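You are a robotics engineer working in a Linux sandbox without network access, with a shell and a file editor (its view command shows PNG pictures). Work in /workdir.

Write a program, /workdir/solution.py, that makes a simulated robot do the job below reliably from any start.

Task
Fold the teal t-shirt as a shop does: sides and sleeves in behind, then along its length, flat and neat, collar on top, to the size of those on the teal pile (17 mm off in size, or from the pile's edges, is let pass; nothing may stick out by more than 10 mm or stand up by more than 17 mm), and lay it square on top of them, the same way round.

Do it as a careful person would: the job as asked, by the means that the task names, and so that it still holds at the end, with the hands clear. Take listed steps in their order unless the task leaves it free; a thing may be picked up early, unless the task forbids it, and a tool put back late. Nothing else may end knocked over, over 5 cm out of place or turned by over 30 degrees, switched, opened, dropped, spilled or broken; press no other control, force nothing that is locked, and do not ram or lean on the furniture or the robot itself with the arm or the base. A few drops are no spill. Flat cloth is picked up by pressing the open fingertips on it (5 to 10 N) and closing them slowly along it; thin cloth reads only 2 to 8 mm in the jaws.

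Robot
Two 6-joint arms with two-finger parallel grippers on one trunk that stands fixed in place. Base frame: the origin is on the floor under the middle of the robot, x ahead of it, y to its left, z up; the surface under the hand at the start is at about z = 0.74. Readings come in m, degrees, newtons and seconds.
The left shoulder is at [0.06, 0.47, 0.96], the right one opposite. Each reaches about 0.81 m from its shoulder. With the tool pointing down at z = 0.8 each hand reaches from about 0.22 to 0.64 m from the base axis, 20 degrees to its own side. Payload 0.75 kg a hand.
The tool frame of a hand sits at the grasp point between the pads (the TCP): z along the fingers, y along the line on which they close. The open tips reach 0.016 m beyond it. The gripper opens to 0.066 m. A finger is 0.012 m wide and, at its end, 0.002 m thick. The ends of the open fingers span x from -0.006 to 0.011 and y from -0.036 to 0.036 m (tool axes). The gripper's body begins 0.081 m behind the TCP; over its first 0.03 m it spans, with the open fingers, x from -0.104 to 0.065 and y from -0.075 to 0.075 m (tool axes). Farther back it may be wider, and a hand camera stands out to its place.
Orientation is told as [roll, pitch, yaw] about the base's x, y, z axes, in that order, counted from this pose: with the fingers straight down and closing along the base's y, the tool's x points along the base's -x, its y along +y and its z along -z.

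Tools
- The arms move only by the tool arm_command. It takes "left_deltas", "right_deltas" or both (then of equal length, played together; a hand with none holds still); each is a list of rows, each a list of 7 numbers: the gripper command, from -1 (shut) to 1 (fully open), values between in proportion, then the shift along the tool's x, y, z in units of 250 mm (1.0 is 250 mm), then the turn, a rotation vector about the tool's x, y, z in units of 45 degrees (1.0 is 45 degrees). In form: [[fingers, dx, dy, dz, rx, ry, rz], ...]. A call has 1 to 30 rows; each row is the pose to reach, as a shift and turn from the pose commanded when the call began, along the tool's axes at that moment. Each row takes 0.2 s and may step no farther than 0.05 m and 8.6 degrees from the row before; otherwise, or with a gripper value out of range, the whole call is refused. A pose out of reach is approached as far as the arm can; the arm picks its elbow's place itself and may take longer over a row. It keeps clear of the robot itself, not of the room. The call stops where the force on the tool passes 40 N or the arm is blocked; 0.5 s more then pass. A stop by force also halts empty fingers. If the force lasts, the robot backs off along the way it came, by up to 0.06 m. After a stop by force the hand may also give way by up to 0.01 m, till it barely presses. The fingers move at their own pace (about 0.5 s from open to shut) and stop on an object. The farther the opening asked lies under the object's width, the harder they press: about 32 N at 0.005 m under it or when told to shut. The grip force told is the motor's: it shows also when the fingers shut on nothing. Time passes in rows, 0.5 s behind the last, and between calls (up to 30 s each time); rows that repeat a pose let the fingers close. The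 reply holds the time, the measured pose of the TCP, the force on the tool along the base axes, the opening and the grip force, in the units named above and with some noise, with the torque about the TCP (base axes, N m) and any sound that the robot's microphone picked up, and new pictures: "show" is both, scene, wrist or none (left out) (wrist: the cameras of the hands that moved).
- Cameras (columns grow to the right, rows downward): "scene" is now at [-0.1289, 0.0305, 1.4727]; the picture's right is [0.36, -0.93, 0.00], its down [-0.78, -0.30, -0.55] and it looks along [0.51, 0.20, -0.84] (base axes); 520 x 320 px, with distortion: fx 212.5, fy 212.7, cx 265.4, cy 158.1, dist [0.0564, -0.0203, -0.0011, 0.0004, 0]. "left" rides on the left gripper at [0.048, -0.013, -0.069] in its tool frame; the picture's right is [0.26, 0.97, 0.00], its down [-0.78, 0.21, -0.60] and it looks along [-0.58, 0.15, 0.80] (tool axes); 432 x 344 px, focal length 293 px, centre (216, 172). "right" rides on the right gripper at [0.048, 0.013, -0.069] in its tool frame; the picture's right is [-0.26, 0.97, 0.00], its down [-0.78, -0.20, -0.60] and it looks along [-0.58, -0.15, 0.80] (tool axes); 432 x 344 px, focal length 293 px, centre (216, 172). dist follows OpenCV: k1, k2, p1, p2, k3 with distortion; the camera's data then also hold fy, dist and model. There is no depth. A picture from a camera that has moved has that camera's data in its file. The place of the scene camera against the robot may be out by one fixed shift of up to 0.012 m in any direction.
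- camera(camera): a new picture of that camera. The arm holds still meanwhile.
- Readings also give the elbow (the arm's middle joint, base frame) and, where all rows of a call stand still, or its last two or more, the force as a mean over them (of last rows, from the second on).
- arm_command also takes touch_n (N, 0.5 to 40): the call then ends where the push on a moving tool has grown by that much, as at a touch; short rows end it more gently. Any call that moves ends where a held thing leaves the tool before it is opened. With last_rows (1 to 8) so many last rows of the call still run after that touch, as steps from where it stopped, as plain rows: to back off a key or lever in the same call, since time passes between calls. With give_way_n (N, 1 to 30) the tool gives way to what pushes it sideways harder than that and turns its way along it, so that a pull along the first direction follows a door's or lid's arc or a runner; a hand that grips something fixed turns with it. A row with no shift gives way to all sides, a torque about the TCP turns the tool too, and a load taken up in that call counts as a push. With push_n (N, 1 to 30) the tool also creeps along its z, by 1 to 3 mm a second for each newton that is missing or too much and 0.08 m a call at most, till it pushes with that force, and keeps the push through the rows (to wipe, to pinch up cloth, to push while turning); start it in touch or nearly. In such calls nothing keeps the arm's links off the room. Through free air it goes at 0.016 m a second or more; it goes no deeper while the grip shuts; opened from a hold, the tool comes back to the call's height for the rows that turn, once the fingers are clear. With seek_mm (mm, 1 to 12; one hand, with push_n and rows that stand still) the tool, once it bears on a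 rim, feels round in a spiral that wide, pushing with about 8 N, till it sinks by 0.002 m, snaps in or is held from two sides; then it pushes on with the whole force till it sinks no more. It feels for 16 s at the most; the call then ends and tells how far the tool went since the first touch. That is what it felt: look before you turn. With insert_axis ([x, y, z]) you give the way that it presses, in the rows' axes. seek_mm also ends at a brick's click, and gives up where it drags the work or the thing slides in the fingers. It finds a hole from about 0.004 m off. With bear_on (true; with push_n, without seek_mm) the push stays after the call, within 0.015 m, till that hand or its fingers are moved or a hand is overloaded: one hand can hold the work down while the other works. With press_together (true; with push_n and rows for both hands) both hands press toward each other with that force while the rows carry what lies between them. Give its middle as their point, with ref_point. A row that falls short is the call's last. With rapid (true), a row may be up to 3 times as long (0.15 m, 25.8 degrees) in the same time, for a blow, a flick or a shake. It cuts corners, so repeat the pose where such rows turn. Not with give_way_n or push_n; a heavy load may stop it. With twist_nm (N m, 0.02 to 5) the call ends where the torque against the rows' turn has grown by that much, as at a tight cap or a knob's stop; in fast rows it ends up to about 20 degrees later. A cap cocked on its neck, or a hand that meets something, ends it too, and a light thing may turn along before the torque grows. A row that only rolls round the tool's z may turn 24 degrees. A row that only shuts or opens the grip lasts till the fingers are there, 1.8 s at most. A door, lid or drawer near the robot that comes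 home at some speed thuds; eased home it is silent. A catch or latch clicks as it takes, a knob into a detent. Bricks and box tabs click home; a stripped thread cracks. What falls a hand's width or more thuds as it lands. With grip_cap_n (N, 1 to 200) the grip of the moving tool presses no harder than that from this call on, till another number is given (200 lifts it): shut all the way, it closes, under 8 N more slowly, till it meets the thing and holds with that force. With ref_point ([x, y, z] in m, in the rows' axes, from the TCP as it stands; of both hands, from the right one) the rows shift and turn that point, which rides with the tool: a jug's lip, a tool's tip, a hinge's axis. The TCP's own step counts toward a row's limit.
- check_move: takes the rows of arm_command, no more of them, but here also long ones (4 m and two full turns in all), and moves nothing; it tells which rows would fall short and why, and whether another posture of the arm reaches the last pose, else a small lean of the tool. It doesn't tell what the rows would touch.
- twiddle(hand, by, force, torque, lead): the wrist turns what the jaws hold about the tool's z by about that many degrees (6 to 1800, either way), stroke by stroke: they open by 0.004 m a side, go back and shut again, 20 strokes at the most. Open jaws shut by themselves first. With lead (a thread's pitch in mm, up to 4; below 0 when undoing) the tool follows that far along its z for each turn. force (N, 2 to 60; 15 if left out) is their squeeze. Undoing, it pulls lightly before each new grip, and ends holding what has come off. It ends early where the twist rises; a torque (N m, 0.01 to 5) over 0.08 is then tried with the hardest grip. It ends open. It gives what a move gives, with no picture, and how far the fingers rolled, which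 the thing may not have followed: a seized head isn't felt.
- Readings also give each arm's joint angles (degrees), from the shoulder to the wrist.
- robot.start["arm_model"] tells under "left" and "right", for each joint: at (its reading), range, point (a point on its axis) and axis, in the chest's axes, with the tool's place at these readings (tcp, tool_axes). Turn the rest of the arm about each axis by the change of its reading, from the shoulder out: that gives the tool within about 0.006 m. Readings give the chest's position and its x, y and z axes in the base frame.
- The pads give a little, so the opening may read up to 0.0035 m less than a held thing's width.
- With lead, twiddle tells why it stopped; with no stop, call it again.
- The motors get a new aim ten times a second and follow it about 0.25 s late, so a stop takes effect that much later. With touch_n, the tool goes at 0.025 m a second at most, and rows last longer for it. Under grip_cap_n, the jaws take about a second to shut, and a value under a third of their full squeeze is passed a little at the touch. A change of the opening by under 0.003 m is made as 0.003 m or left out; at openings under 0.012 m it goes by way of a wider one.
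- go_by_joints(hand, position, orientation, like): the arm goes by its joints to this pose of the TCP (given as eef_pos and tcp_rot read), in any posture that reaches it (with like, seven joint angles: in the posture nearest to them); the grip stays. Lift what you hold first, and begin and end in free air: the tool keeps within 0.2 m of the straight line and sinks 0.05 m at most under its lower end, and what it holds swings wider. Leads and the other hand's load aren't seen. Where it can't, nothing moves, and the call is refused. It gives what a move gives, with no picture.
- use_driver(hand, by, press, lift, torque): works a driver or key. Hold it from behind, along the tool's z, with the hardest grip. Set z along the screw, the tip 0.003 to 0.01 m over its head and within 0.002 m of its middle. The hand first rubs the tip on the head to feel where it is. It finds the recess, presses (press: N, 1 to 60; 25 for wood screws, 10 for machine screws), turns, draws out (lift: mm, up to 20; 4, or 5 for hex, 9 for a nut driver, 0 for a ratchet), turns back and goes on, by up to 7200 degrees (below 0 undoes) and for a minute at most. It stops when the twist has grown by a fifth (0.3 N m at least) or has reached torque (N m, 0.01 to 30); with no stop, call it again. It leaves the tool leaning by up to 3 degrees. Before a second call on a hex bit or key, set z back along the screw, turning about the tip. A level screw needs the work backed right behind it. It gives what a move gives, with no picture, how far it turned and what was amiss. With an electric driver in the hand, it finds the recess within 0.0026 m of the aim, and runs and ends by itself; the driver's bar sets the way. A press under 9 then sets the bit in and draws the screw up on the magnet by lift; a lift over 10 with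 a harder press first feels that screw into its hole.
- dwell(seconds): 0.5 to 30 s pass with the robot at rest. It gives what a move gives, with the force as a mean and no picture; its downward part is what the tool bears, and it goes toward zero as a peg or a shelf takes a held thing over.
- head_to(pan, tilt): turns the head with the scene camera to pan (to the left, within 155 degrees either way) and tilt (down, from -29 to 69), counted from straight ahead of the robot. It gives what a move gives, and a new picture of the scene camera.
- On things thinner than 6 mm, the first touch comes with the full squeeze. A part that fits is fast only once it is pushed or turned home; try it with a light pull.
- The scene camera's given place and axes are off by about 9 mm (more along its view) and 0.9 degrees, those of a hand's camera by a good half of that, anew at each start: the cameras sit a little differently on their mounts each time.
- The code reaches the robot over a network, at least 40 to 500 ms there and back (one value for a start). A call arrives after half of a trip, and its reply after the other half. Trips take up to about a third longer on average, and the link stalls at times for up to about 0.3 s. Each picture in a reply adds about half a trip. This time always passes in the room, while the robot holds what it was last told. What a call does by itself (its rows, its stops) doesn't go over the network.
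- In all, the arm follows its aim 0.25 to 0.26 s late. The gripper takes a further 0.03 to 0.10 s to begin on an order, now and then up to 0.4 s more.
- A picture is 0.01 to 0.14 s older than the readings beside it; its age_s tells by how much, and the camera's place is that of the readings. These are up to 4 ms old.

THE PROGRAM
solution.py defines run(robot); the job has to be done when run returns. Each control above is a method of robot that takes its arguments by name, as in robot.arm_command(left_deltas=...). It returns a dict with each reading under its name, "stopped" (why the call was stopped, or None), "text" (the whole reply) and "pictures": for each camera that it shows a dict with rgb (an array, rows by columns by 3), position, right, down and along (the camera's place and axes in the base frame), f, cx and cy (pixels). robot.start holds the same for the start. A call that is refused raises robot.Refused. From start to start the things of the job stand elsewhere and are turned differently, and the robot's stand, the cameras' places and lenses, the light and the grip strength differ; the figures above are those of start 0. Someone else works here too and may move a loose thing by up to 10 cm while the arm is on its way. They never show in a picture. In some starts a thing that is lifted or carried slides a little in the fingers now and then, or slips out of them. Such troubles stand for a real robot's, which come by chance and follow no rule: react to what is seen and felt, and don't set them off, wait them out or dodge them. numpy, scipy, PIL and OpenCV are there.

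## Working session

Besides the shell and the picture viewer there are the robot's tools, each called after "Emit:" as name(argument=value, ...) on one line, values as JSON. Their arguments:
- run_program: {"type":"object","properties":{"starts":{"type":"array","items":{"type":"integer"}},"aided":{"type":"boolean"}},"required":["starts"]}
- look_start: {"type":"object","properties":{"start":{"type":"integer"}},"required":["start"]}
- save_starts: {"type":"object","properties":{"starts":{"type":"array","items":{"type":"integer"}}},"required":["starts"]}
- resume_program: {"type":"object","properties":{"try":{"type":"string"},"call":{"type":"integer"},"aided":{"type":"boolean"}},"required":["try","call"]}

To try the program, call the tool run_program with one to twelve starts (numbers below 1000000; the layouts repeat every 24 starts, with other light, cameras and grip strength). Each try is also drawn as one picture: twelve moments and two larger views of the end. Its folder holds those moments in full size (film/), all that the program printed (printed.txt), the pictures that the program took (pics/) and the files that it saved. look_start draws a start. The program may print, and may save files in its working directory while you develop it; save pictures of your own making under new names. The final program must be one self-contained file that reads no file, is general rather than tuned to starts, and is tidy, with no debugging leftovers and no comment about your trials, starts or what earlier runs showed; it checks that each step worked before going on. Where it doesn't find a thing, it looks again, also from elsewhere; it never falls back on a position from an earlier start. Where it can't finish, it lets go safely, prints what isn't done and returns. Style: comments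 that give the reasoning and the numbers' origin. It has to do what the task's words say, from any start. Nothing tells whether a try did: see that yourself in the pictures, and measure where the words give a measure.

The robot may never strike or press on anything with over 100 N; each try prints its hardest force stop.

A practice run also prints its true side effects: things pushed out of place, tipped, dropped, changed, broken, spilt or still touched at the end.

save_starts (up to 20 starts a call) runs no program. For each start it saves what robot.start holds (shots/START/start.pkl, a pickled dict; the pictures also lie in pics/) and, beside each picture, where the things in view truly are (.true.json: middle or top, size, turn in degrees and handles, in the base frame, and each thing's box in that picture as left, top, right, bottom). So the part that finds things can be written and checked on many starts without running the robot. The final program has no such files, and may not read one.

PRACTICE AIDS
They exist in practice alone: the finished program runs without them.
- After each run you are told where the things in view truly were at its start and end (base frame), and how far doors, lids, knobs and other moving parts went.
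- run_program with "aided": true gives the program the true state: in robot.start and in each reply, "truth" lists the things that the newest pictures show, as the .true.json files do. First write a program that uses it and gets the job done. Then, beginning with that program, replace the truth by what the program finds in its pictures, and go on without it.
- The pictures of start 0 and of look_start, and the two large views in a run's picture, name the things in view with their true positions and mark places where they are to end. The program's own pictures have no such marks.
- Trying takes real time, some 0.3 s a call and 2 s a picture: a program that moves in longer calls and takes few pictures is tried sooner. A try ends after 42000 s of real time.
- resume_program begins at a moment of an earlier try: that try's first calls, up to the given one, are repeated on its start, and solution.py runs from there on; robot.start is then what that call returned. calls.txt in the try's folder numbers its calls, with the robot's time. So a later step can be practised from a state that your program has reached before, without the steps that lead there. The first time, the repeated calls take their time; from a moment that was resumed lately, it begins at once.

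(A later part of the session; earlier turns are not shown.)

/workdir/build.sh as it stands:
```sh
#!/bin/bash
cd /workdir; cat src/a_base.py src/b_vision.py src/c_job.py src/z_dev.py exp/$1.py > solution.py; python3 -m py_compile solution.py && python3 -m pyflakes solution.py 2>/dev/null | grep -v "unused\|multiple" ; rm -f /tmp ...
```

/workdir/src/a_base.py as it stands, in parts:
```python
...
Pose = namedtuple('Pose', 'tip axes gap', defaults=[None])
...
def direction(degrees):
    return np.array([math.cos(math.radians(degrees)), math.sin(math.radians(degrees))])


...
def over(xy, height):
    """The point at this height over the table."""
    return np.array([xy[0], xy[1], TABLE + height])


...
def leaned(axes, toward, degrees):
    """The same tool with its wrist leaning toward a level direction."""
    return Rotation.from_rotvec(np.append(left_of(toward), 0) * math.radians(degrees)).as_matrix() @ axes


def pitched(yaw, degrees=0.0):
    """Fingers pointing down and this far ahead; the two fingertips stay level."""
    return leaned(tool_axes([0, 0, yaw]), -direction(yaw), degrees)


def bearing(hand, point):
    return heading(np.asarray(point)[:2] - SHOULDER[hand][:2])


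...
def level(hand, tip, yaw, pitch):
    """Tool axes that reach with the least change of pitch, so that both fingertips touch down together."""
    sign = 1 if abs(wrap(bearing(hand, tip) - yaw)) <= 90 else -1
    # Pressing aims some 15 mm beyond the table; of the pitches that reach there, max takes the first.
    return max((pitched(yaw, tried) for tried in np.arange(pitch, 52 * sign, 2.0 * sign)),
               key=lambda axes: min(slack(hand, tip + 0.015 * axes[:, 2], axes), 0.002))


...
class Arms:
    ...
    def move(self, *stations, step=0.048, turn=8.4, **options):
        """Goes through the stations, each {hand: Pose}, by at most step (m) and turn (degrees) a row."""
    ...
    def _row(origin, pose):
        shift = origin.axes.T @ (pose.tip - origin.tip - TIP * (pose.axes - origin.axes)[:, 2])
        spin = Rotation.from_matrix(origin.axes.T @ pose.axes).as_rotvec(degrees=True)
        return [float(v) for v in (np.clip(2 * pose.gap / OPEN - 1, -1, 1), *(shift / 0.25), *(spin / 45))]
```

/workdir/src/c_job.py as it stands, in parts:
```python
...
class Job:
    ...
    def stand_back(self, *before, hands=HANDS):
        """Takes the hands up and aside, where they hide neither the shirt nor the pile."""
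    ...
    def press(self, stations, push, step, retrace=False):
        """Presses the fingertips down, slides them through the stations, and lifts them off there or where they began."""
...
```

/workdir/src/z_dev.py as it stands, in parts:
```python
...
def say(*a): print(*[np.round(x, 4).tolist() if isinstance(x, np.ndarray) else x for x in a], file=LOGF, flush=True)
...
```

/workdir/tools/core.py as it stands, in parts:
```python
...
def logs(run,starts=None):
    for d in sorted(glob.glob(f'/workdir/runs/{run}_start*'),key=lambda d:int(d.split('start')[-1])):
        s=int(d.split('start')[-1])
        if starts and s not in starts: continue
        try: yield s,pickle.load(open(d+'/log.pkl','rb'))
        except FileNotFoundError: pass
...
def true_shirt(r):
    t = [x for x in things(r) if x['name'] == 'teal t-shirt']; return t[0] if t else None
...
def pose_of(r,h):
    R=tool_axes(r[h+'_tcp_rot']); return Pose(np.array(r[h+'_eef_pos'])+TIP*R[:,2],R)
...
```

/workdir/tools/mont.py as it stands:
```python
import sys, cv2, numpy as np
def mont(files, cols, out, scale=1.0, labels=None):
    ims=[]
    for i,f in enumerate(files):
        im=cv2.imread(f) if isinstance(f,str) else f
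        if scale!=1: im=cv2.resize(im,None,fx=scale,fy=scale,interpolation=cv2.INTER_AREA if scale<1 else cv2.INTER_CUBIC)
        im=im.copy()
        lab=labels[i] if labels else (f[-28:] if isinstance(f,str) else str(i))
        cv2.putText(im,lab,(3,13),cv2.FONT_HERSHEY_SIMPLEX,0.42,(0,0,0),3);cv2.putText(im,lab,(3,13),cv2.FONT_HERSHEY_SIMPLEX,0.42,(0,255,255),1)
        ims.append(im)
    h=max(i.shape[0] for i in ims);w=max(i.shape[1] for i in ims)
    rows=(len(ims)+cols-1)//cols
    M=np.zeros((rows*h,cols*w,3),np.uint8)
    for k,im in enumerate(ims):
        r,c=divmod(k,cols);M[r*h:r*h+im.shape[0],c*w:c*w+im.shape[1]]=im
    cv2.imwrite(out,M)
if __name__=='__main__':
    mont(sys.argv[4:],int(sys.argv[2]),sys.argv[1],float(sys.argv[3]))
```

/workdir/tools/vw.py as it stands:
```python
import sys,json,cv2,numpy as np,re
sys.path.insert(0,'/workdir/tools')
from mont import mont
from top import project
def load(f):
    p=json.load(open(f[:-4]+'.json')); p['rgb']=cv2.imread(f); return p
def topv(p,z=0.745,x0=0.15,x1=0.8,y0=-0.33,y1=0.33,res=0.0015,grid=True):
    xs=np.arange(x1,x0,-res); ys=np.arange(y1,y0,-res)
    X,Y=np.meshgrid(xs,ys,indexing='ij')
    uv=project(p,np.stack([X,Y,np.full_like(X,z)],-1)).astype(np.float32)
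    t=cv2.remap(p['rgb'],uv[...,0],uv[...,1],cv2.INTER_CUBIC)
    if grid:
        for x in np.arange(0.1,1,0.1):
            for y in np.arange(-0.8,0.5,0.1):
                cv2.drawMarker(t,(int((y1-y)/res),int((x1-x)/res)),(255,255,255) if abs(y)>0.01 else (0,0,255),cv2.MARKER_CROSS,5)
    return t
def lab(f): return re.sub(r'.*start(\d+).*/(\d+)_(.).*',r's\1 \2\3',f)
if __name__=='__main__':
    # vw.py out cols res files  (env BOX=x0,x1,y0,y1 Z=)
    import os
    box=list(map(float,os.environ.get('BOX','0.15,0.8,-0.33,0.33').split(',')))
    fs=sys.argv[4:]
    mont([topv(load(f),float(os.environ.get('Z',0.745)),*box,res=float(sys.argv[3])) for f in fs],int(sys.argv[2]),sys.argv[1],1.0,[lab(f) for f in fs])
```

```bash
cd /workdir && cat tools/pics.py; cat tools/y4.py; cat tools/core.py; ls runs | tail -30; ls exp | tail -40
```

```text
# pics.py out cols scale run cam tagregex[:k] [starts]   -> montage of pictures in log.pkl; cam 'top' = rectified scene
import sys,pickle,re,glob,os,cv2,numpy as np
sys.path.insert(0,'/workdir/tools')
from mont import mont
from vw import topv
out,cols,scale,run=sys.argv[1],int(sys.argv[2]),float(sys.argv[3]),sys.argv[4]
specs=sys.argv[5].split(',')
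ds=sorted(glob.glob(f'/workdir/runs/{run}_start*'),key=lambda d:int(d.split('start')[-1]))
if len(sys.argv)>6: ds=[f'/workdir/runs/{run}_start{s}' for s in sys.argv[6].split(',')]
box=list(map(float,os.environ.get('BOX','0.18,0.72,-0.29,0.29').split(',')))
crop=os.environ.get('CROP')
ims=[];labs=[]
for d in ds:
    try: L=pickle.load(open(d+'/log.pkl','rb'))
    except Exception as e: continue
    v=open(d+'/log.txt').readline().split()[1:2]
    for sp in specs:
        cam,tag,*k=sp.split(':')
        c={'top':'scene','s':'scene','l':'left','r':'right','tl':'left','tr':'right'}[cam]
        hits=[(t,r['pictures'][c]) for t,r,_ in L if re.search(tag,t) and c in (r.get('pictures') or {})]
        if k:
            try: hits=[hits[int(k[0])]]
            except IndexError: hits=[]
        if not hits and len(specs)>1 and ims: ims.append(np.zeros_like(ims[-1])); labs.append('')
        for t,p in hits:
            p=dict(p); p['rgb']=np.ascontiguousarray(p['rgb'][...,::-1])
            if cam[0]=='t': im=topv(p,float(os.environ.get('Z',0.745)),*box,res=0.002/scale)
            else:
                im=p['rgb']
                if crop: x0,y0,x1,y1=map(int,crop.split(',')); im=im[y0:y1,x0:x1]
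                im=cv2.resize(im,None,fx=scale,fy=scale,interpolation=cv2.INTER_AREA if scale<1 else cv2.INTER_CUBIC)
            ims.append(im); labs.append(f"s{d.split('start')[-1]} v{''.join(v)} {t}")
mont(ims,cols,out,1.0,labs)
exec(open('tools/y2.py').read().split("if __name__")[0])
mm=lambda v:np.round(1000*np.asarray(v)).astype(int)
ims=[];labs=[]
for run in sys.argv[1].split(','):
  for s,L in logs(run):
    for i,(t,r,_) in enumerate(L):
        if 'smooth.press.stand_back' in t and 'scene' in (r.get('pictures') or {}):
            j=jobat(run,s,r)
            try: o=j.shirt(); f,l=j.body_frame(o)
            except Trouble as e: print(run,s,i,e); continue
            cuff=f.of(farthest(o,unit(f.across-0.35*f.along)))
            pl=np.array([0.01,0.02,0.03,0.04,0.05,0.06,0.1,0.2,0.3,0.4])
            print(run,s,i,j.half_folded(),'len',mm(l),'cuff',mm(cuff),'near',mm(f.rim(o,-1,pl)),'far',mm(f.rim(o,1,pl[:6])),'tipacross',mm(f.of(farthest(o,-f.along))[1]))
            u,v=np.meshgrid(np.arange(0.28,-0.14,-0.0015),np.arange(-0.03,0.47,0.0015),indexing='ij'); G=f.origin+v[...,None]*f.along+u[...,None]*f.across
            ims.append(np.ascontiguousarray(np.clip(j.view('scene').colours(G,0.005)*1.3,0,255).astype(np.uint8)[...,::-1])); labs.append(f'{run} {s} {i}')
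mont(ims,5,'/tmp/a.png',1.0,labs)
import glob,pickle,numpy as np,cv2,sys
sys.path.insert(0,'/workdir/tools')
from mont import mont
for f in sorted(glob.glob('/workdir/src/[a-y]_*.py')): exec(compile(open(f).read(),f,'exec'))
def logs(run,starts=None):
    for d in sorted(glob.glob(f'/workdir/runs/{run}_start*'),key=lambda d:int(d.split('start')[-1])):
        s=int(d.split('start')[-1])
        if starts and s not in starts: continue
        try: yield s,pickle.load(open(d+'/log.pkl','rb'))
        except FileNotFoundError: pass
def things(r):
    t = r.get('truth'); return (t['things'] if isinstance(t, dict) else t) or []
def true_shirt(r):
    t = [x for x in things(r) if x['name'] == 'teal t-shirt']; return t[0] if t else None
def true_pile(L):
    for _,r,_ in L:
        for x in things(r):
            if x['name'].startswith('folded') and x['centre'][2]>0.785: return x
def pose_of(r,h):
    R=tool_axes(r[h+'_tcp_rot']); return Pose(np.array(r[h+'_eef_pos'])+TIP*R[:,2],R)
np.set_printoptions(precision=4,suppress=True,linewidth=200)
073_start179
073_start180
073_start181
073_start182
073_start183
074_start176
075_start176
076_start176
077_start156
077_start159
077_start176
077_start177
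078_start173
079_start173
080_start173
081_start173
082_start173
083_start173
084_start184
084_start185
084_start186
084_start187
084_start192
084_start193
084_start194
084_start195
084_start196
084_start197
084_start198
084_start199
f1.py
f2.py
f3.py
f4.py
g1.py
g2.py
h1.py
h2.py
h3.py
h4.py
k1.py
k2.py
k3.py
lib0.py
lib1.py
lib2.py
m1.py
n1.py
n2.py
n3.py
n4.py
n5.py
p1.py
p2.py
p3.py
p4.py
p5.py
p6.py
params.txt
q1.py
q2.py
q3.py
q4.py
q5.py
r1.py
r2.py
s1.py
t1.py
t2.py
t3.py
```

```bash
cd /workdir && cat > tools/z1.py <<'E'
exec(open('tools/core.py').read())
mm=lambda v:np.round(1000*np.asarray(v)).astype(int)
# true hem corners (far = idx0, near = idx1) through the first fold
for run in sys.argv[1].split(','):
  for s,L in logs(run):
    out=[]
    for i,(t,r,_) in enumerate(L):
        T=true_shirt(r)
        if not T: continue
        if 'fold_near_side' in t or 'smooth.press.stand_back' in t or ('lay_crosswise' in t and 'fold_near_side' in L[i+1][0]):
            c=np.array(T['own_corners'])
            hem=sorted(c[np.argsort(c[:,1])[:2]].tolist(),key=lambda p:-p[0])
            out.append(f"{t.split('.')[1][:6]} far{mm(hem[0][:2])} d{mm(np.array(hem[0])-hem[1])} tipR{mm(pose_of(r,'right').tip-[0,0,.74]) if 'stand' not in t else ''}")
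    print(run,s,' | '.join(out))
E
python3 tools/z1.py 073,084
```

```text
073 172 lay_cr far[ 507 -171] d[ 228  -20 -106] tipR[ 275 -145  110] | fold_n far[ 512 -175] d[177 -19  -5] tipR[ 333 -153    9] | fold_n far[ 512 -176] d[166 -18 -16] tipR | smooth far[524 -92] d[163  -4 -16] tipR
073 173 lay_cr far[ 496 -149] d[ 219    4 -107] tipR[ 278 -144  115] | fold_n far[ 505 -155] d[195  -1  -5] tipR[ 315 -148   12] | fold_n far[ 504 -156] d[174 -12 -24] tipR | smooth far[526 -89] d[165 -38 -15] tipR | lay_cr far[ 498 -168] d[ 216  -15 -115] tipR[ 275 -145  115] | fold_n far[ 500 -170] d[175  -5 -10] tipR[ 321 -155   10] | fold_n far[ 501 -171] d[169  -5  -5] tipR | smooth far[519 -87] d[170   3  -4] tipR | lay_cr far[ 477 -153] d[ 192   -1 -123] tipR[ 277 -144  122] | fold_n far[ 477 -154] d[156   3 -19] tipR[ 316 -147   19] | fold_n far[ 477 -154] d[137   1  -6] tipR | smooth far[506 -91] d[141   8  -6] tipR | lay_cr far[ 488 -135] d[ 203   24 -110] tipR[ 277 -145  116] | fold_n far[ 488 -135] d[159  24  -3] tipR[ 326 -143    9] | fold_n far[ 487 -135] d[160  14  -2] tipR | smooth far[494 -77] d[124 -47  -4] tipR | lay_cr far[ 472 -116] d[ 190   35 -110] tipR[ 276 -145  114] | fold_n far[ 472 -116] d[147  34  -5] tipR[ 322 -142   10] | fold_n far[ 472 -116] d[156  33  -6] tipR | smooth far[493 -76] d[138 -31  -8] tipR
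073 174 lay_cr far[ 502 -169] d[ 239  -15 -104] tipR[ 277 -148  114] | fold_n far[ 513 -175] d[212 -20 -12] tipR[ 316 -156   11] | fold_n far[ 513 -175] d[198 -18 -21] tipR | smooth far[538 -88] d[198   7 -20] tipR
073 175 lay_cr far[ 512 -185] d[ 234  -25 -115] tipR[ 276 -149  110] | fold_n far[ 518 -189] d[186 -16 -15] tipR[ 332 -162    9] | fold_n far[ 519 -189] d[185 -15 -16] tipR | smooth far[529 -96] d[180   4 -13] tipR
073 176 lay_cr far[ 493 -181] d[ 217  -24 -119] tipR[ 277 -148  114] | fold_n far[ 501 -188] d[194 -18 -16] tipR[ 308 -160   10] | fold_n far[ 497 -189] d[174 -31 -13] tipR | smooth far[535 -96] d[171   6 -12] tipR
073 177 lay_cr far[ 506 -173] d[ 225  -25 -109] tipR[ 282 -148  117] | fold_n far[ 512 -179] d[191 -22  -6] tipR[ 323 -156   13] | fold_n far[ 512 -179] d[156 -15 -15] tipR | smooth far[533 -91] d[164   9 -14] tipR
073 178 lay_cr far[ 493 -165] d[ 212  -10 -118] tipR[ 279 -145  115] | fold_n far[ 502 -174] d[194 -10 -14] tipR[ 308 -154   11] | fold_n far[ 499 -175] d[175 -20 -16] tipR | smooth far[534 -93] d[172  -1 -14] tipR
073 179 lay_cr far[ 507 -175] d[ 240  -17 -108] tipR[ 278 -146  115] | fold_n far[ 510 -178] d[192 -21 -17] tipR[ 326 -153   12] | fold_n far[ 510 -177] d[185 -15 -22] tipR | smooth far[534 -94] d[167   1 -21] tipR
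073 180 lay_cr far[ 494 -141] d[ 234   11 -109] tipR[ 274 -145  117] | fold_n far[ 500 -144] d[213   4 -15] tipR[ 301 -147   14] | fold_n far[ 500 -144] d[181   1 -21] tipR | smooth far[533 -96] d[176  -2 -16] tipR
073 181 lay_cr far[ 515 -181] d[ 239  -25 -109] tipR[ 278 -146  114] | fold_n far[ 520 -184] d[187 -23  -7] tipR[ 335 -154   11] | fold_n far[ 520 -184] d[156 -20 -11] tipR | smooth far[530 -96] d[160  -9  -8] tipR
073 182 lay_cr far[ 510 -163] d[ 241   -7 -106] tipR[ 279 -147  112] | fold_n far[ 514 -167] d[199 -14 -10] tipR[ 328 -151   10] | fold_n far[ 514 -167] d[180  -1 -23] tipR | smooth far[534 -88] d[173   9 -22] tipR
073 183 lay_cr far[ 501 -168] d[ 230  -15 -105] tipR[ 278 -147  112] | fold_n far[ 507 -174] d[202 -16  -6] tipR[ 314 -154   10] | fold_n far[ 507 -174] d[191 -16 -18] tipR | smooth far[538 -95] d[177   2 -16] tipR
084 184 lay_cr far[ 491 -159] d[ 223   -6 -108] tipR[ 278 -146  118] | fold_n far[ 500 -165] d[215 -10  -8] tipR[ 298 -150   12] | fold_n far[ 500 -166] d[192 -10 -22] tipR | smooth far[535 -88] d[181   5 -14] tipR
084 185 lay_cr far[ 493 -168] d[ 224  -12 -106] tipR[ 280 -146  116] | fold_n far[ 495 -172] d[201 -14 -12] tipR[ 304 -153   10] | fold_n far[ 495 -172] d[168  -2 -21] tipR | smooth far[527 -96] d[159  -2 -15] tipR
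084 186 lay_cr far[ 496 -177] d[ 221  -22 -110] tipR[ 278 -148  118] | fold_n far[ 498 -180] d[198 -20  -8] tipR[ 306 -156   11] | fold_n far[ 498 -180] d[189 -16 -14] tipR | smooth far[529 -87] d[176   7 -13] tipR
084 187 lay_cr far[ 486 -157] d[ 203   -4 -113] tipR[ 277 -143  117] | fold_n far[ 488 -161] d[189  -5  -9] tipR[ 295 -146   12] | fold_n far[ 482 -162] d[131 -28 -18] tipR | smooth far[525 -92] d[140  -2 -10] tipR
084 192 lay_cr far[ 482 -167] d[ 205  -15 -123] tipR[ 274 -144  120] | fold_n far[ 490 -174] d[199 -13 -13] tipR[ 291 -152   11] | fold_n far[ 488 -174] d[176 -23 -16] tipR | smooth far[530 -94] d[167  -7 -15] tipR
084 193 lay_cr far[ 485 -181] d[ 211  -27 -111] tipR[ 274 -149  117] | fold_n far[ 494 -189] d[204 -30  -7] tipR[ 291 -155   13] | fold_n far[ 494 -189] d[185 -26 -20] tipR | smooth far[532 -94] d[178 -10 -19] tipR
084 194 lay_cr far[ 501 -190] d[ 236  -38 -107] tipR[ 279 -147  117] | fold_n far[ 502 -194] d[208 -36 -13] tipR[ 305 -158   11] | fold_n far[ 502 -195] d[200 -29 -21] tipR | smooth far[ 531 -100] d[183  -4 -19] tipR
084 195 lay_cr far[ 488 -178] d[ 215  -28 -109] tipR[ 277 -146  114] | fold_n far[ 493 -184] d[201 -28  -7] tipR[ 296 -153   11] | fold_n far[ 494 -185] d[190 -26 -14] tipR | smooth far[534 -84] d[190   2 -13] tipR
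084 196 lay_cr far[ 486 -159] d[ 205  -10 -119] tipR[ 274 -141  120] | fold_n far[ 497 -166] d[194 -12 -11] tipR[ 299 -147   12] | fold_n far[ 495 -165] d[188 -33 -18] tipR | smooth far[524 -98] d[132 -34 -12] tipR
084 197 lay_cr far[ 488 -161] d[ 216  -11 -108] tipR[ 277 -144  117] | fold_n far[ 495 -166] d[208 -12  -7] tipR[ 294 -151   12] | fold_n far[ 496 -167] d[174  -8 -15] tipR | smooth far[534 -89] d[165   7 -10] tipR
084 198 lay_cr far[ 480 -183] d[ 203  -34 -117] tipR[ 278 -145  116] | fold_n far[ 487 -191] d[203 -31 -13] tipR[ 286 -154   11] | fold_n far[ 487 -191] d[191 -30 -21] tipR | smooth far[536 -95] d[187   1 -20] tipR
084 199 lay_cr far[ 490 -178] d[ 211  -23 -119] tipR[ 278 -146  115] | fold_n far[ 498 -186] d[197 -22 -14] tipR[ 301 -155   10] | fold_n far[ 497 -187] d[178 -28 -18] tipR | smooth far[530 -97] d[175  -2 -15] tipR
```

```bash
cd /workdir && python3 tools/pics.py /tmp/a.png 4 1.0 084 'r:fold_near_side.carry' && echo ok
```

```text
ok
```

View /tmp/a.png

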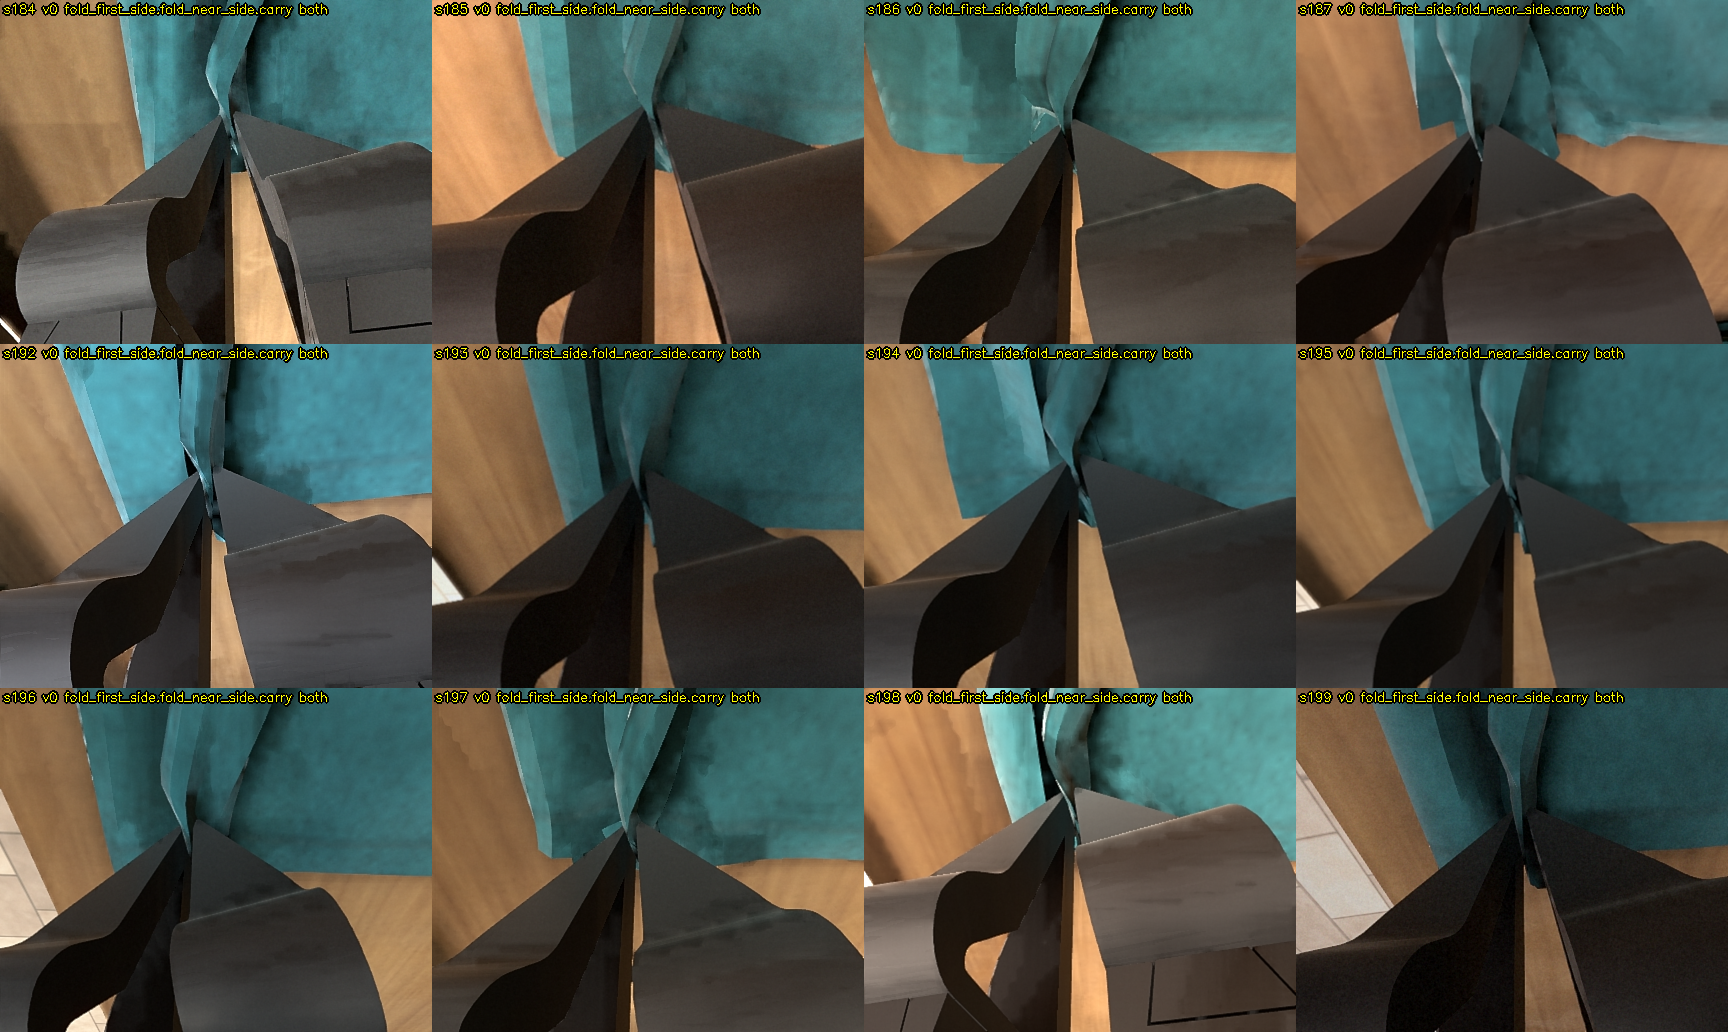

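```bash
cd /workdir && grep -n -A32 "def lay_crosswise" src_old73/c_job.py | cut -c1-200; BOX=0.2,0.64,-0.24,0.29 python3 tools/pics.py /tmp/a.png 6 1.1 084 'top:fold_near_side.let_go' && echo ok
```

```text
397:    def lay_crosswise(self):
398-        """Hangs the shirt by one side's cuff and hem corner and draws it across the table."""
399-        def hanging(x, height, lean=0, hem_ahead=0.0, hem_lower=0.083, twist=0, span=0.285):
400-            half = math.sqrt(span ** 2 - hem_lower ** 2) / 2
401-            return {'left': reaching('left', over((x, 0.01 + half), height), pitched(twist - 75), lean),
402-                    'right': reaching('right', over((x + hem_ahead, 0.01 - half), height - hem_lower), pitched(-60), lean)}
403-        self.carry(hanging(0.46, 0.40, 25, 0.03), hanging(0.50, 0.52, 45), step=0.045)
404-        # A twist of the cuff lets the shoulders swing open where they still lie over the back.
405-        self.carry(hanging(0.50, 0.52, 45, twist=80), hanging(0.50, 0.52, 45), show='scene')
406-        self.carry(hanging(0.69, 0.51, 60), hanging(0.69, 0.47, 60), step=0.04)
407-        self.carry(hanging(0.48, 0.33, 25, 0.015, 0.08, span=0.305), hanging(0.25, 0.19, 0, 0.025, 0.072, span=0.32), step=0.04, show='scene')
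408-
409-    def fold_near_side(self):
410-        """Lays the side that still hangs from the hands over onto the shirt's back."""
411-        middle = (self.arms.tip('left') + self.arms.tip('right'))[:2] / 2
412-        point, normal = edge(self.shirt(), np.array([1.0, 0.0]), middle + [0.22, -0.06], 0.08)
413-        frame = Frame(point - HALF_BODY * normal, -left_of(normal))
414-        along = frame.of(middle)[0]
415-        (fold, hem_fold), cuff, hem = NEAR_FOLD, 0.225, 0.142
416-        slant = (fold - hem_fold) / 0.22
417-
418-        def sides(at_cuff, at_hem):
419-            shortened = slant * (at_hem[0] + hem)
420-            return {'left': reaching('left', over(frame.at(along - 0.1575, at_cuff[0]), at_cuff[1]), pitched(-90)),
421-                    'right': reaching('right', over(frame.at(along + 0.1575 - shortened, at_hem[0]), at_hem[1]), pitched(-80))}
422-        self.carry(sides((-fold - 0.02, cuff - fold), (-hem_fold - 0.005, hem - hem_fold + 0.005)),
423-                   sides((-fold + 0.04, 0.8 * (cuff - fold)), (-hem_fold + 0.015, hem - hem_fold)),
424-                   sides((cuff - 2 * fold, 0.016), (hem - 2 * hem_fold, 0.014)), step=0.03, show='both')
425-        self.let_go(left=0.012 * frame.across, right=0.012 * frame.across)
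426-
427-    def press(self, stations, push, step, retrace=False):
428-        """Presses the fingertips down, slides them through the stations, and lifts them off there or where they began."""
429-        def raised(station, rise):
ok
```

View /tmp/a.png

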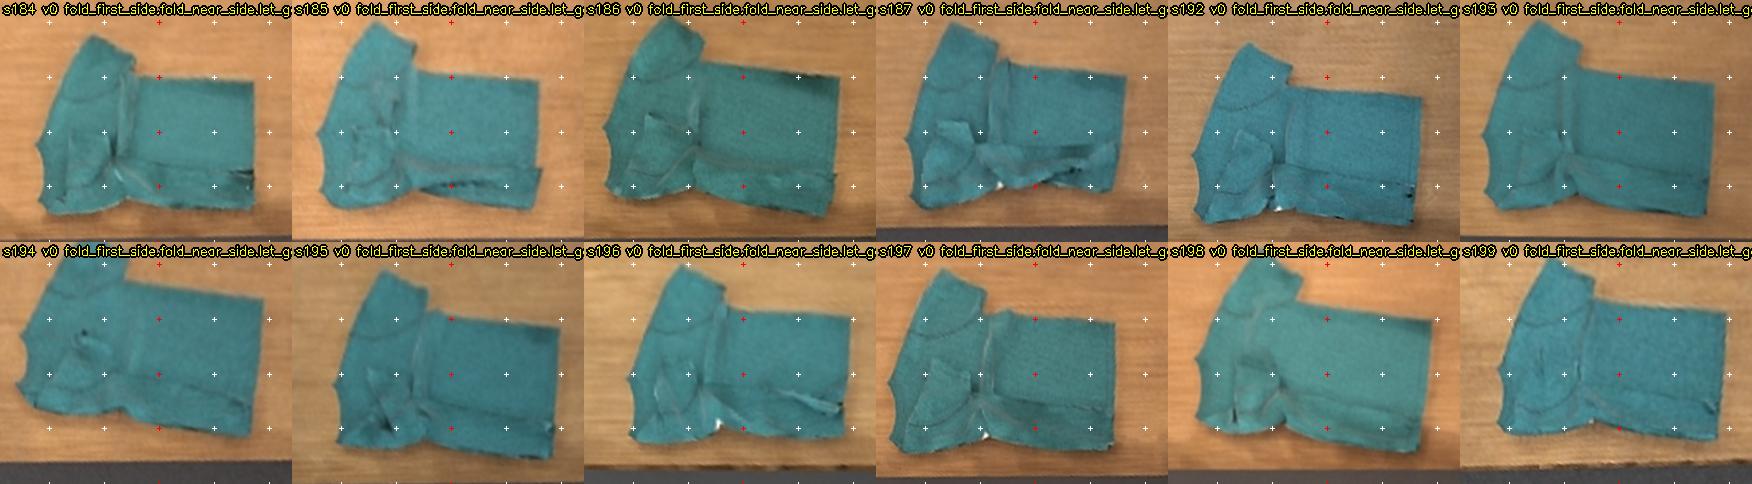

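```bash
cd /workdir && for s in 184 185 186 187 192 193 194 195 196 197 198 199; do grep -m2 "corner_close_up" <(grep -A12 "pinch_open_side.pinch both" runs/084_start$s/log.txt) | awk '{printf "%s ", $0}'; echo; done | cut -c1-170
cat > exp/u1.py <<'E'
def job(robot):
    j=Job(robot); a=j.arms; j.stand_back()
    def limit(hand,y,z,axes,tag):
        a.move({hand:Pose(np.array([0.36,y,0.74+z+0.03]),axes,0.025)})
        xs=np.arange(0.30,0.17,-0.005)
        rows=[a._row(a.aim[hand],Pose(np.array([x,y,0.74+z]),axes,0.025)) for x in xs]
        r=robot.r.check_move(**{hand+'_deltas':rows}); t=r['text']
        m=re.search(r'rows? (\d+)',t)
        say('LIMIT',tag,hand,y,z,xs[int(m.group(1))-1] if m else None,t[:300].replace('\n',' '))
    for lean in (0,8,16):
        for y in (0.14,0.2,0.26): limit('left',y,0.02,leaned(pitched(-93),np.array([-1.,0]),lean),f'farfold{lean}')
    for z in (0.135,0.19): limit('left',0.16,z,pitched(-90),'near')
    for y in (-0.1,-0.14):
        for p in (14,6):
            b=bearing('left',(0.27,y)); limit('left',y,0.01,leaned(level('left',over((0.27,y),0.002),b,p),direction(-110),7),f'cuff{p}')
    j.stand_back()
    for z in (0.035,0.075):
        for lean in (0,-12): limit('right',-0.15,z,leaned(pitched(-80),np.array([-1.,0]),lean),f'near{lean}')
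E
./build.sh u1
```

```text
  > corner_close_up left [0.282, -0.1376] -> [ 0.2826 -0.1358]   > corner_close_up right [0.5825, -0.0805] -> [ 0.5846 -0.0882] 
  > corner_close_up left [0.2888, -0.1272] -> [ 0.283  -0.1203]   > corner_close_up right [0.6096, -0.0672] -> [ 0.6076 -0.0799] 
  > corner_close_up left [0.285, -0.1445] -> [ 0.2807 -0.1491]   > corner_close_up right [0.5896, -0.0812] -> [ 0.5884 -0.0844] 
  > corner_close_up left [0.2804, -0.1424] -> [ 0.2791 -0.1445]   > corner_close_up right [0.5876, -0.0872] -> [ 0.588  -0.0829] 
  > corner_close_up left [0.264, -0.1416] -> [ 0.265  -0.1372]   > corner_close_up right [0.56, -0.1032] -> [ 0.5591 -0.1034] 
  > corner_close_up left [0.288, -0.1433] -> [ 0.2894 -0.132 ]   > corner_close_up right [0.593, -0.0865] -> [ 0.5954 -0.0873] 
  > corner_close_up left [0.2935, -0.1325] -> [ 0.2947 -0.1185]   > corner_close_up right [0.6205, -0.0705] -> [ 0.625  -0.0797] 
  > corner_close_up left [0.276, -0.1588] -> [ 0.2753 -0.1648]   > corner_close_up right [0.56, -0.0976] -> [ 0.5613 -0.1004] 
  > corner_close_up left [0.2687, -0.1533] -> [ 0.2654 -0.1398]   > corner_close_up right [0.568, -0.0952] -> [ 0.5613 -0.0941] 
  > corner_close_up left [0.297, -0.1377] -> [ 0.295  -0.1378]   > corner_close_up right [0.6025, -0.0685] -> [ 0.6053 -0.0709] 
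  > corner_close_up left [0.276, -0.1293] -> [ 0.2749 -0.1319]   > corner_close_up right [0.5796, -0.0752] -> [ 0.5795 -0.0868] 
  > corner_close_up left [0.279, -0.1505] -> [ 0.2713 -0.1589]   > corner_close_up right [0.574, -0.0892] -> [ 0.5713 -0.091 ] 
```

Emit:
run_program(starts=[184], aided=true)

```text
start 184: the program ran to its end; ended at 32 s after 40 calls; force stops 0; side effects: none; picture: runs/085_start184/film.png
truly, at the start (base frame, m): teal t-shirt middle [0.433, -0.032, 0.768], its own corners (two of the hem, then the upper outer ends) [[0.368, -0.02, 0.742], [0.405, -0.104, 0.742], [0.438, -0.128, 0.741], [0.381, 0.046, 0.741]], the middle of its top edge [0.534, -0.042, 0.742], 20% lying open
truly, at the end (base frame, m): teal t-shirt middle [0.433, -0.032, 0.768], its own corners (two of the hem, then the upper outer ends) [[0.368, -0.02, 0.742], [0.405, -0.104, 0.742], [0.438, -0.128, 0.741], [0.381, 0.046, 0.741]], the middle of its top edge [0.534, -0.042, 0.742], 20% lying open; folded teal t-shirt middle [0.461, -0.545, 0.792], turned -122.0 degrees; folded teal t-shirt middle [0.458, -0.549, 0.771], turned -121.0 degrees; folded teal t-shirt middle [0.465, -0.547, 0.75], turned -124.0 degrees
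```

```bash
cd /workdir && grep LIMIT runs/085_start184/log.txt | cut -c1-260
```

```text
LIMIT farfold0 left 0.14 0.02 0.2099999999999999 left hand would fall short: row 19, 20, 21, 22, 23, 24, 25, 26 (row 19: the arm would meet the robot's body; short by 0.004 m and 0.0 degrees; no clear posture reaches the last pose from here)
LIMIT farfold0 left 0.2 0.02 0.2099999999999999 left hand would fall short: row 19, 20, 21, 22, 23, 24, 25, 26 (row 19: the arm would meet the robot's body; short by 0.004 m and 0.0 degrees; no clear posture reaches the last pose from here)
LIMIT farfold0 left 0.26 0.02 0.2099999999999999 left hand would fall short: row 19, 20, 21, 22, 23, 24, 25, 26 (row 19: the arm would meet the robot's body; short by 0.004 m and 0.0 degrees; no clear posture reaches the last pose from here)
LIMIT farfold8 left 0.14 0.02 0.21999999999999992 left hand would fall short: row 17, 18, 19, 20, 21, 22, 23, 24, 25, 26 (row 17: the arm would meet the robot's body; short by 0.004 m and 0.0 degrees; no clear posture reaches the last pose from here)
LIMIT farfold8 left 0.2 0.02 0.21999999999999992 left hand would fall short: row 17, 18, 19, 20, 21, 22, 23, 24, 25, 26 (row 17: the arm would meet the robot's body; short by 0.004 m and 0.0 degrees; no clear posture reaches the last pose from here)
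LIMIT farfold8 left 0.26 0.02 0.21999999999999992 left hand would fall short: row 17, 18, 19, 20, 21, 22, 23, 24, 25, 26 (row 17: the arm would meet the robot's body; short by 0.005 m and 0.0 degrees; no clear posture reaches the last pose from here)
LIMIT farfold16 left 0.14 0.02 0.26499999999999996 left hand would fall short: row 8, 9, 10, 11, 12, 13, 14, 15, 16, 17, 18, 19, 20, 21, 22, 23, 24, 25, 26 (row 8: the arm would meet the robot's body; short by 0.007 m and 0.0 degrees; no clear posture reaches 
LIMIT farfold16 left 0.2 0.02 0.26999999999999996 left hand would fall short: row 7, 8, 9, 10, 11, 12, 13, 14, 15, 16, 17, 18, 19, 20, 21, 22, 23, 24, 25, 26 (row 7: the arm would meet the robot's body; short by 0.003 m and 0.0 degrees; no clear posture reache
LIMIT farfold16 left 0.26 0.02 0.26999999999999996 left hand would fall short: row 7, 8, 9, 10, 11, 12, 13, 14, 15, 16, 17, 18, 19, 20, 21, 22, 23, 24, 25, 26 (row 7: the arm would meet the robot's body; short by 0.003 m and 0.0 degrees; no clear posture reach
LIMIT near left 0.16 0.135 None every row is in reach
LIMIT near left 0.16 0.19 None every row is in reach
LIMIT cuff14 left -0.1 0.01 0.22499999999999992 left hand would fall short: row 16, 17, 18, 19, 20, 21, 22, 23, 24, 25, 26 (row 16: the arm would meet the robot's body; short by 0.005 m and 0.0 degrees; no clear posture reaches the last pose from here)
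LIMIT cuff6 left -0.1 0.01 0.3 left hand would fall short: row 1, 2, 3, 4, 16, 17, 18, 19, 20, 21, 22, 23, 24, 25, 26 (row 1: joint 2 at its end (1 is at the shoulder); short by 0.036 m and 3.0 degrees; no clear posture reaches the last pose from here)
LIMIT cuff14 left -0.14 0.01 0.22999999999999993 left hand would fall short: row 15, 16, 17, 18, 19, 20, 21, 22, 23, 24, 25, 26 (row 15: the arm would meet the robot's body; short by 0.005 m and 0.0 degrees; no clear posture reaches the last pose from here)
LIMIT cuff6 left -0.14 0.01 0.22999999999999993 left hand would fall short: row 15, 16, 17, 18, 19, 20, 21, 22, 23, 24, 25, 26 (row 15: the arm would meet the robot's body; short by 0.004 m and 0.0 degrees; no clear posture reaches the last pose from here)
LIMIT near0 right -0.15 0.035 0.2099999999999999 right hand would fall short: row 19, 20, 21, 22, 23, 24, 25, 26 (row 19: the arm would meet the robot's body; short by 0.004 m and 0.0 degrees; no clear posture reaches the last pose from here)
LIMIT near-12 right -0.15 0.035 0.1949999999999999 right hand would fall short: row 22, 23, 24, 25, 26 (row 22: the arm would meet the robot's body; short by 0.006 m and 0.0 degrees; no clear posture reaches the last pose from here)
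LIMIT near0 right -0.15 0.075 0.1899999999999999 right hand would fall short: row 23, 24, 25, 26 (row 23: the arm would meet the robot's body; short by 0.006 m and 0.0 degrees; no clear posture reaches the last pose from here)
LIMIT near-12 right -0.15 0.075 0.1849999999999999 right hand would fall short: row 24, 25, 26 (row 24: the arm would meet the robot's body; short by 0.007 m and 0.0 degrees; no clear posture reaches the last pose from here)
```

```bash
cd /workdir && sed -n '/\[17\]/,/\[30\]/p' runs/084_start196/log.txt | grep -v "shirt \[" | cut -c1-230
```

```text
[17] fold_first_side.attempt.pinch_open_side.pinch both t=48.9 real=738  
     left tip [0.2717, -0.1414, 0.77] [5.7, -17.7, -73.1] err [1, 9, -12] F [-1.5, 3.9, 1.2] gap 0.0659  
     right tip [0.5534, -0.0927, 0.7748] [-0.3, -13.0, 20.4] err [-1, -6, -7] F [-2.6, -2.4, 0.3] gap 0.0659  
  > corner_close_up left [0.2687, -0.1533] -> [ 0.2654 -0.1398]
  > corner_close_up right [0.568, -0.0952] -> [ 0.5613 -0.0941]
[18] fold_first_side.attempt.pinch_open_side.pinch both t=50.7 real=750  
     left tip [0.2704, -0.1375, 0.7651] [6.0, -16.6, -73.2] err [6, 6, -10] F [0.0, -1.8, -0.3] gap 0.034  
     right tip [0.5499, -0.0855, 0.767] [-0.2, -13.7, 20.0] err [2, -4, -4] F [0.7, -0.2, 1.8] gap 0.04  
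[19] fold_first_side.attempt.pinch_open_side.pinch both t=51.7 real=762  ["left hand out of reach, approached as far as the arm can: row 1 (row 1: the arm would meet the robot's body; short by 0.003 m and 0.0 degrees)"]
     left tip [0.2698, -0.1362, 0.7628] [6.0, -15.7, -72.9] err [10, 5, 3] F [-0.6, 6.7, 9.0] gap 0.034  
     right tip [0.5461, -0.0873, 0.7502] [-0.2, -13.7, 19.8] err [2, -5, -4] F [0.9, 0.4, 1.5] gap 0.04  
[20] fold_first_side.attempt.pinch_open_side.pinch! both t=55.6 real=860  
     left tip [0.2698, -0.1357, 0.763] [5.8, -15.7, -72.3] err [10, 5, 3] F [1.6, -1.7, 7.4] gap 0.0  
     right tip [0.5487, -0.0824, 0.7461] [-0.2, -14.6, 20.2] err [5, 0, -8] F [-0.1, 0.4, 8.5] gap 0.0026  
[21] fold_first_side.attempt.pinch_open_side.pinch left t=57.2 real=905  
     left tip [0.2634, -0.1279, 0.7784] [5.9, -13.3, -72.7] err [-6, 8, -25] F [0.0, -1.9, -0.7] gap 0.0129  
[22] fold_first_side.attempt.pinch_open_side.pinch left t=58.3 real=936  
     left tip [0.2612, -0.1301, 0.7757] [8.3, -9.7, -73.7] err [-7, 5, -6] F [-1.7, 6.0, 0.3] gap 0.0659  
  > corner_close_up left [0.2654, -0.1398] -> [ 0.2649 -0.1468]
[23] fold_first_side.attempt.pinch_open_side.pinch left t=59.4 real=968  
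     left tip [0.2651, -0.1424, 0.7653] [8.7, -13.7, -75.2] err [-8, 2, -4] F [0.7, -1.4, 7.1] gap 0.034  
[24] fold_first_side.attempt.pinch_open_side.pinch left t=60.4 real=997  ["left hand out of reach, approached as far as the arm can: row 1 (row 1: the arm would meet the robot's body; short by 0.004 m and 0.0 degrees)"]
     left tip [0.2658, -0.1455, 0.7654] [8.8, -14.9, -75.4] err [-8, -4, 11] F [1.1, 0.0, 9.9] gap 0.034  
[25] fold_first_side.attempt.pinch_open_side.pinch! left t=63.9 real=1096  
     left tip [0.2653, -0.1435, 0.7651] [8.4, -14.6, -74.7] err [-8, -2, 10] F [-1.2, 6.2, 8.0] gap 0.0  
[26] fold_first_side.attempt.pinch_open_side.pinch left t=65.4 real=1134  
     left tip [0.264, -0.1337, 0.7719] [8.6, -11.7, -74.5] err [-1, 10, -33] F [0.7, 0.1, -0.9] gap 0.0129  
[27] fold_first_side.attempt.pinch_open_side.pinch left t=66.8 real=1163  
     left tip [0.2627, -0.1352, 0.7602] [3.5, -15.7, -73.1] err [-7, 4, -22] F [0.7, -3.1, 1.9] gap 0.0659  
  > corner_close_up left [0.2649, -0.1468] -> [ 0.2687 -0.1476]
[28] fold_first_side.attempt.pinch_open_side.pinch left t=68.5 real=1199  
     left tip [0.2755, -0.1363, 0.7618] [3.7, -17.6, -72.6] err [-3, 5, -22] F [1.3, -4.6, -0.9] gap 0.034  
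[29] fold_first_side.attempt.pinch_open_side.pinch left t=69.5 real=1219  
     left tip [0.2763, -0.1379, 0.759] [3.8, -18.5, -72.9] err [1, 4, -12] F [1.1, -1.4, 0.9] gap 0.034  
[30] fold_first_side.attempt.pinch_open_side.pinch! left t=73.4 real=1329  
```

```bash
cd /workdir && grep -H "robot's body" runs/0[6-8]*/log.txt | grep -v LIMIT | sed -e 's/t=.*\["/ /' | cut -c1-200 | awk '{print $1,$2,$4,$(NF-8),$(NF-4)}' | head -40; echo; grep -H "out of reach" runs/073*/log.txt runs/084*/log.txt | grep -v "robot's body" | cut -c1-260 | head -40
```

```text
runs/064_start120/log.txt:[19] job.fold_first_side.attempt.pinch_open_side.pinch left 1: meet
runs/064_start120/log.txt:[84] job.return_pile.shove right robot's 0.01
runs/064_start120/log.txt:[85] job.return_pile.shove.stand_back right meet short
runs/064_start123/log.txt:[23] job.fold_first_side.attempt.pinch_open_side.pinch left 1: meet
runs/064_start123/log.txt:[25] job.fold_first_side.attempt.pinch_open_side.pinch! left 2: meet
runs/064_start123/log.txt:[35] job.fold_first_side.attempt.pinch_open_side.pinch! left 3: meet
runs/064_start123/log.txt:[58] job.attempt.fold_far_side.let_go.stand_back left arm robot's
runs/064_start134/log.txt:[113] job.return_pile.shove right robot's 0.006
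runs/064_start134/log.txt:[114] job.return_pile.shove.stand_back right meet short
runs/064_start135/log.txt:[37] job.attempt.fold_far_side.let_go.stand_back left arm robot's
runs/064_start138/log.txt:[37] job.attempt.fold_far_side.let_go.stand_back left arm robot's
runs/064_start139/log.txt:[37] job.attempt.fold_far_side.let_go.stand_back left arm robot's
runs/065_start147/log.txt:[18] job.first_side.attempt.pinch_open_side.pinch left the the
runs/065_start147/log.txt:[19] job.first_side.attempt.pinch_open_side.pinch left the the
runs/065_start147/log.txt:[24] job.first_side.attempt.pinch_open_side.pinch left the the
runs/065_start147/log.txt:[25] job.first_side.attempt.pinch_open_side.pinch! left the the
runs/065_start147/log.txt:[30] job.first_side.attempt.pinch_open_side.pinch! left the the
runs/065_start147/log.txt:[34] job.first_side.attempt.pinch_open_side.pinch left the the
runs/065_start147/log.txt:[35] job.first_side.attempt.pinch_open_side.pinch! left the the
runs/065_start147/log.txt:[40] job.first_side.attempt.pinch_open_side.pinch left the the
runs/065_start147/log.txt:[45] job.first_side.attempt.pinch_open_side.pinch left the the
runs/065_start147/log.txt:[46] job.first_side.attempt.pinch_open_side.pinch! left 10: meet
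runs/065_start150/log.txt:[24] job.first_side.attempt.pinch_open_side.pinch left the the
runs/065_start152/log.txt:[24] job.first_side.attempt.pinch_open_side.pinch left the the
runs/065_start152/log.txt:[25] job.first_side.attempt.pinch_open_side.pinch! left the the
runs/065_start152/log.txt:[34] job.first_side.attempt.pinch_open_side.pinch left the the
runs/065_start152/log.txt:[35] job.first_side.attempt.pinch_open_side.pinch! left the the
runs/065_start153/log.txt:[118] job.return_pile.shove right robot's 0.006
runs/065_start154/log.txt:[19] job.first_side.attempt.pinch_open_side.pinch left the the
runs/065_start155/log.txt:[24] job.first_side.attempt.pinch_open_side.pinch left the the
runs/065_start155/log.txt:[25] job.first_side.attempt.pinch_open_side.pinch! left the the
runs/069_start156/log.txt:[104] job.return_pile.press right robot's 0.007
runs/069_start156/log.txt:[105] job.return_pile.press! right robot's 0.0
runs/069_start156/log.txt:[107] job.return_pile.press right robot's 0.016
runs/069_start156/log.txt:[108] job.return_pile.press! right robot's 0.012
runs/069_start157/log.txt:[104] job.return_pile.press right robot's 0.004
runs/069_start157/log.txt:[105] job.return_pile.press! right robot's 0.0
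runs/069_start160/log.txt:[96] job.return_pile.press right robot's 0.022
runs/070_start156/log.txt:[2] job right 0.009 degrees;
runs/073_start180/log.txt:[19] fold_first_side.attempt.pinch_open_side.pinch left the the

runs/073_start177/log.txt:[38] attempt.g.look_down right t=121.2 real=784  ['right hand out of reach, approached as far as the arm can: row 13 (row 13: the arm is stretched; short by 0.007 m and 1.0 degrees)']
runs/073_start179/log.txt:[38] attempt.g.look_down right t=120.3 real=793  ['right hand out of reach, approached as far as the arm can: row 13 (row 13: the arm is stretched; short by 0.006 m and 1.0 degrees)']
runs/073_start181/log.txt:[48] attempt.g.look_down right t=168.1 real=1124  ['right hand out of reach, approached as far as the arm can: row 13 (row 13: the arm is stretched; short by 0.003 m and 1.0 degrees)']
runs/084_start184/log.txt:[38] attempt.g.look_down right t=100.8 real=1898  ['right hand out of reach, approached as far as the arm can: row 7 (row 7: joint 2 at its end (1 is at the shoulder); short by 0.038 m and 7.0 degrees)']
runs/084_start184/log.txt:[43] attempt.fold_length.pinch both t=114.8 real=1945  ['right hand out of reach, approached as far as the arm can: row 11 (row 11: the arm is stretched; short by 0.028 m and 3.0 degrees)']
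runs/084_start185/log.txt:[38] attempt.g.look_down right t=100.0 real=1686  ['right hand out of reach, approached as far as the arm can: row 6 (row 6: joint 2 at its end (1 is at the shoulder); short by 0.013 m and 2.0 degrees)']
runs/084_start185/log.txt:[43] attempt.fold_length.pinch both t=113.8 real=1789  ['right hand out of reach, approached as far as the arm can: row 11 (row 11: the arm is stretched; short by 0.024 m and 3.0 degrees)']
runs/084_start187/log.txt:[39] attempt.g.look_down right t=108.2 real=1828  ['right hand out of reach, approached as far as the arm can: row 1 (row 1: joint 3 at its end (1 is at the shoulder); short by 0.008 m and 4.0 degrees)']
runs/084_start192/log.txt:[38] attempt.g.look_down right t=106.8 real=1802  ['right hand out of reach, approached as far as the arm can: row 13 (row 13: the arm is stretched; short by 0.007 m and 1.0 degrees)']
runs/084_start193/log.txt:[38] attempt.g.look_down right t=126.1 real=1975  ['right hand out of reach, approached as far as the arm can: row 13 (row 13: the arm is stretched; short by 0.004 m and 1.0 degrees)']
runs/084_start195/log.txt:[38] attempt.g.look_down right t=127.1 real=2232  ['right hand out of reach, approached as far as the arm can: row 7 (row 7: joint 2 at its end (1 is at the shoulder); short by 0.036 m and 6.0 degrees)']
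runs/084_start195/log.txt:[43] attempt.fold_length.pinch both t=142.9 real=2274  ['right hand out of reach, approached as far as the arm can: row 11 (row 11: the arm is stretched; short by 0.042 m and 4.0 degrees)']
runs/084_start197/log.txt:[38] attempt.g.look_down right t=120.0 real=2040  ['right hand out of reach, approached as far as the arm can: row 6 (row 6: joint 2 at its end (1 is at the shoulder); short by 0.013 m and 2.0 degrees)']
runs/084_start198/log.txt:[38] attempt.g.look_down right t=108.0 real=2041  ['right hand out of reach, approached as far as the arm can: row 7 (row 7: joint 2 at its end (1 is at the shoulder); short by 0.018 m and 3.0 degrees)']
runs/084_start198/log.txt:[41] attempt.fold_length.pinch both t=116.9 real=2084  ['right hand out of reach, approached as far as the arm can: row 11 (row 11: the arm is stretched; short by 0.025 m and 3.0 degrees)']
runs/084_start198/log.txt:[43] attempt.fold_length.pinch both t=123.8 real=2091  ['right hand out of reach, approached as far as the arm can: row 11 (row 11: the arm is stretched; short by 0.026 m and 3.0 degrees)']
runs/084_start199/log.txt:[43] attempt.g.look_down right t=115.4 real=2133  ['right hand out of reach, approached as far as the arm can: row 8 (row 8: joint 2 at its end (1 is at the shoulder); short by 0.036 m and 6.0 degrees)']
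runs/084_start199/log.txt:[48] attempt.fold_length.pinch both t=130.4 real=2177  ['right hand out of reach, approached as far as the arm can: row 10 (row 10: the arm is stretched; short by 0.025 m and 3.0 degrees)']
```

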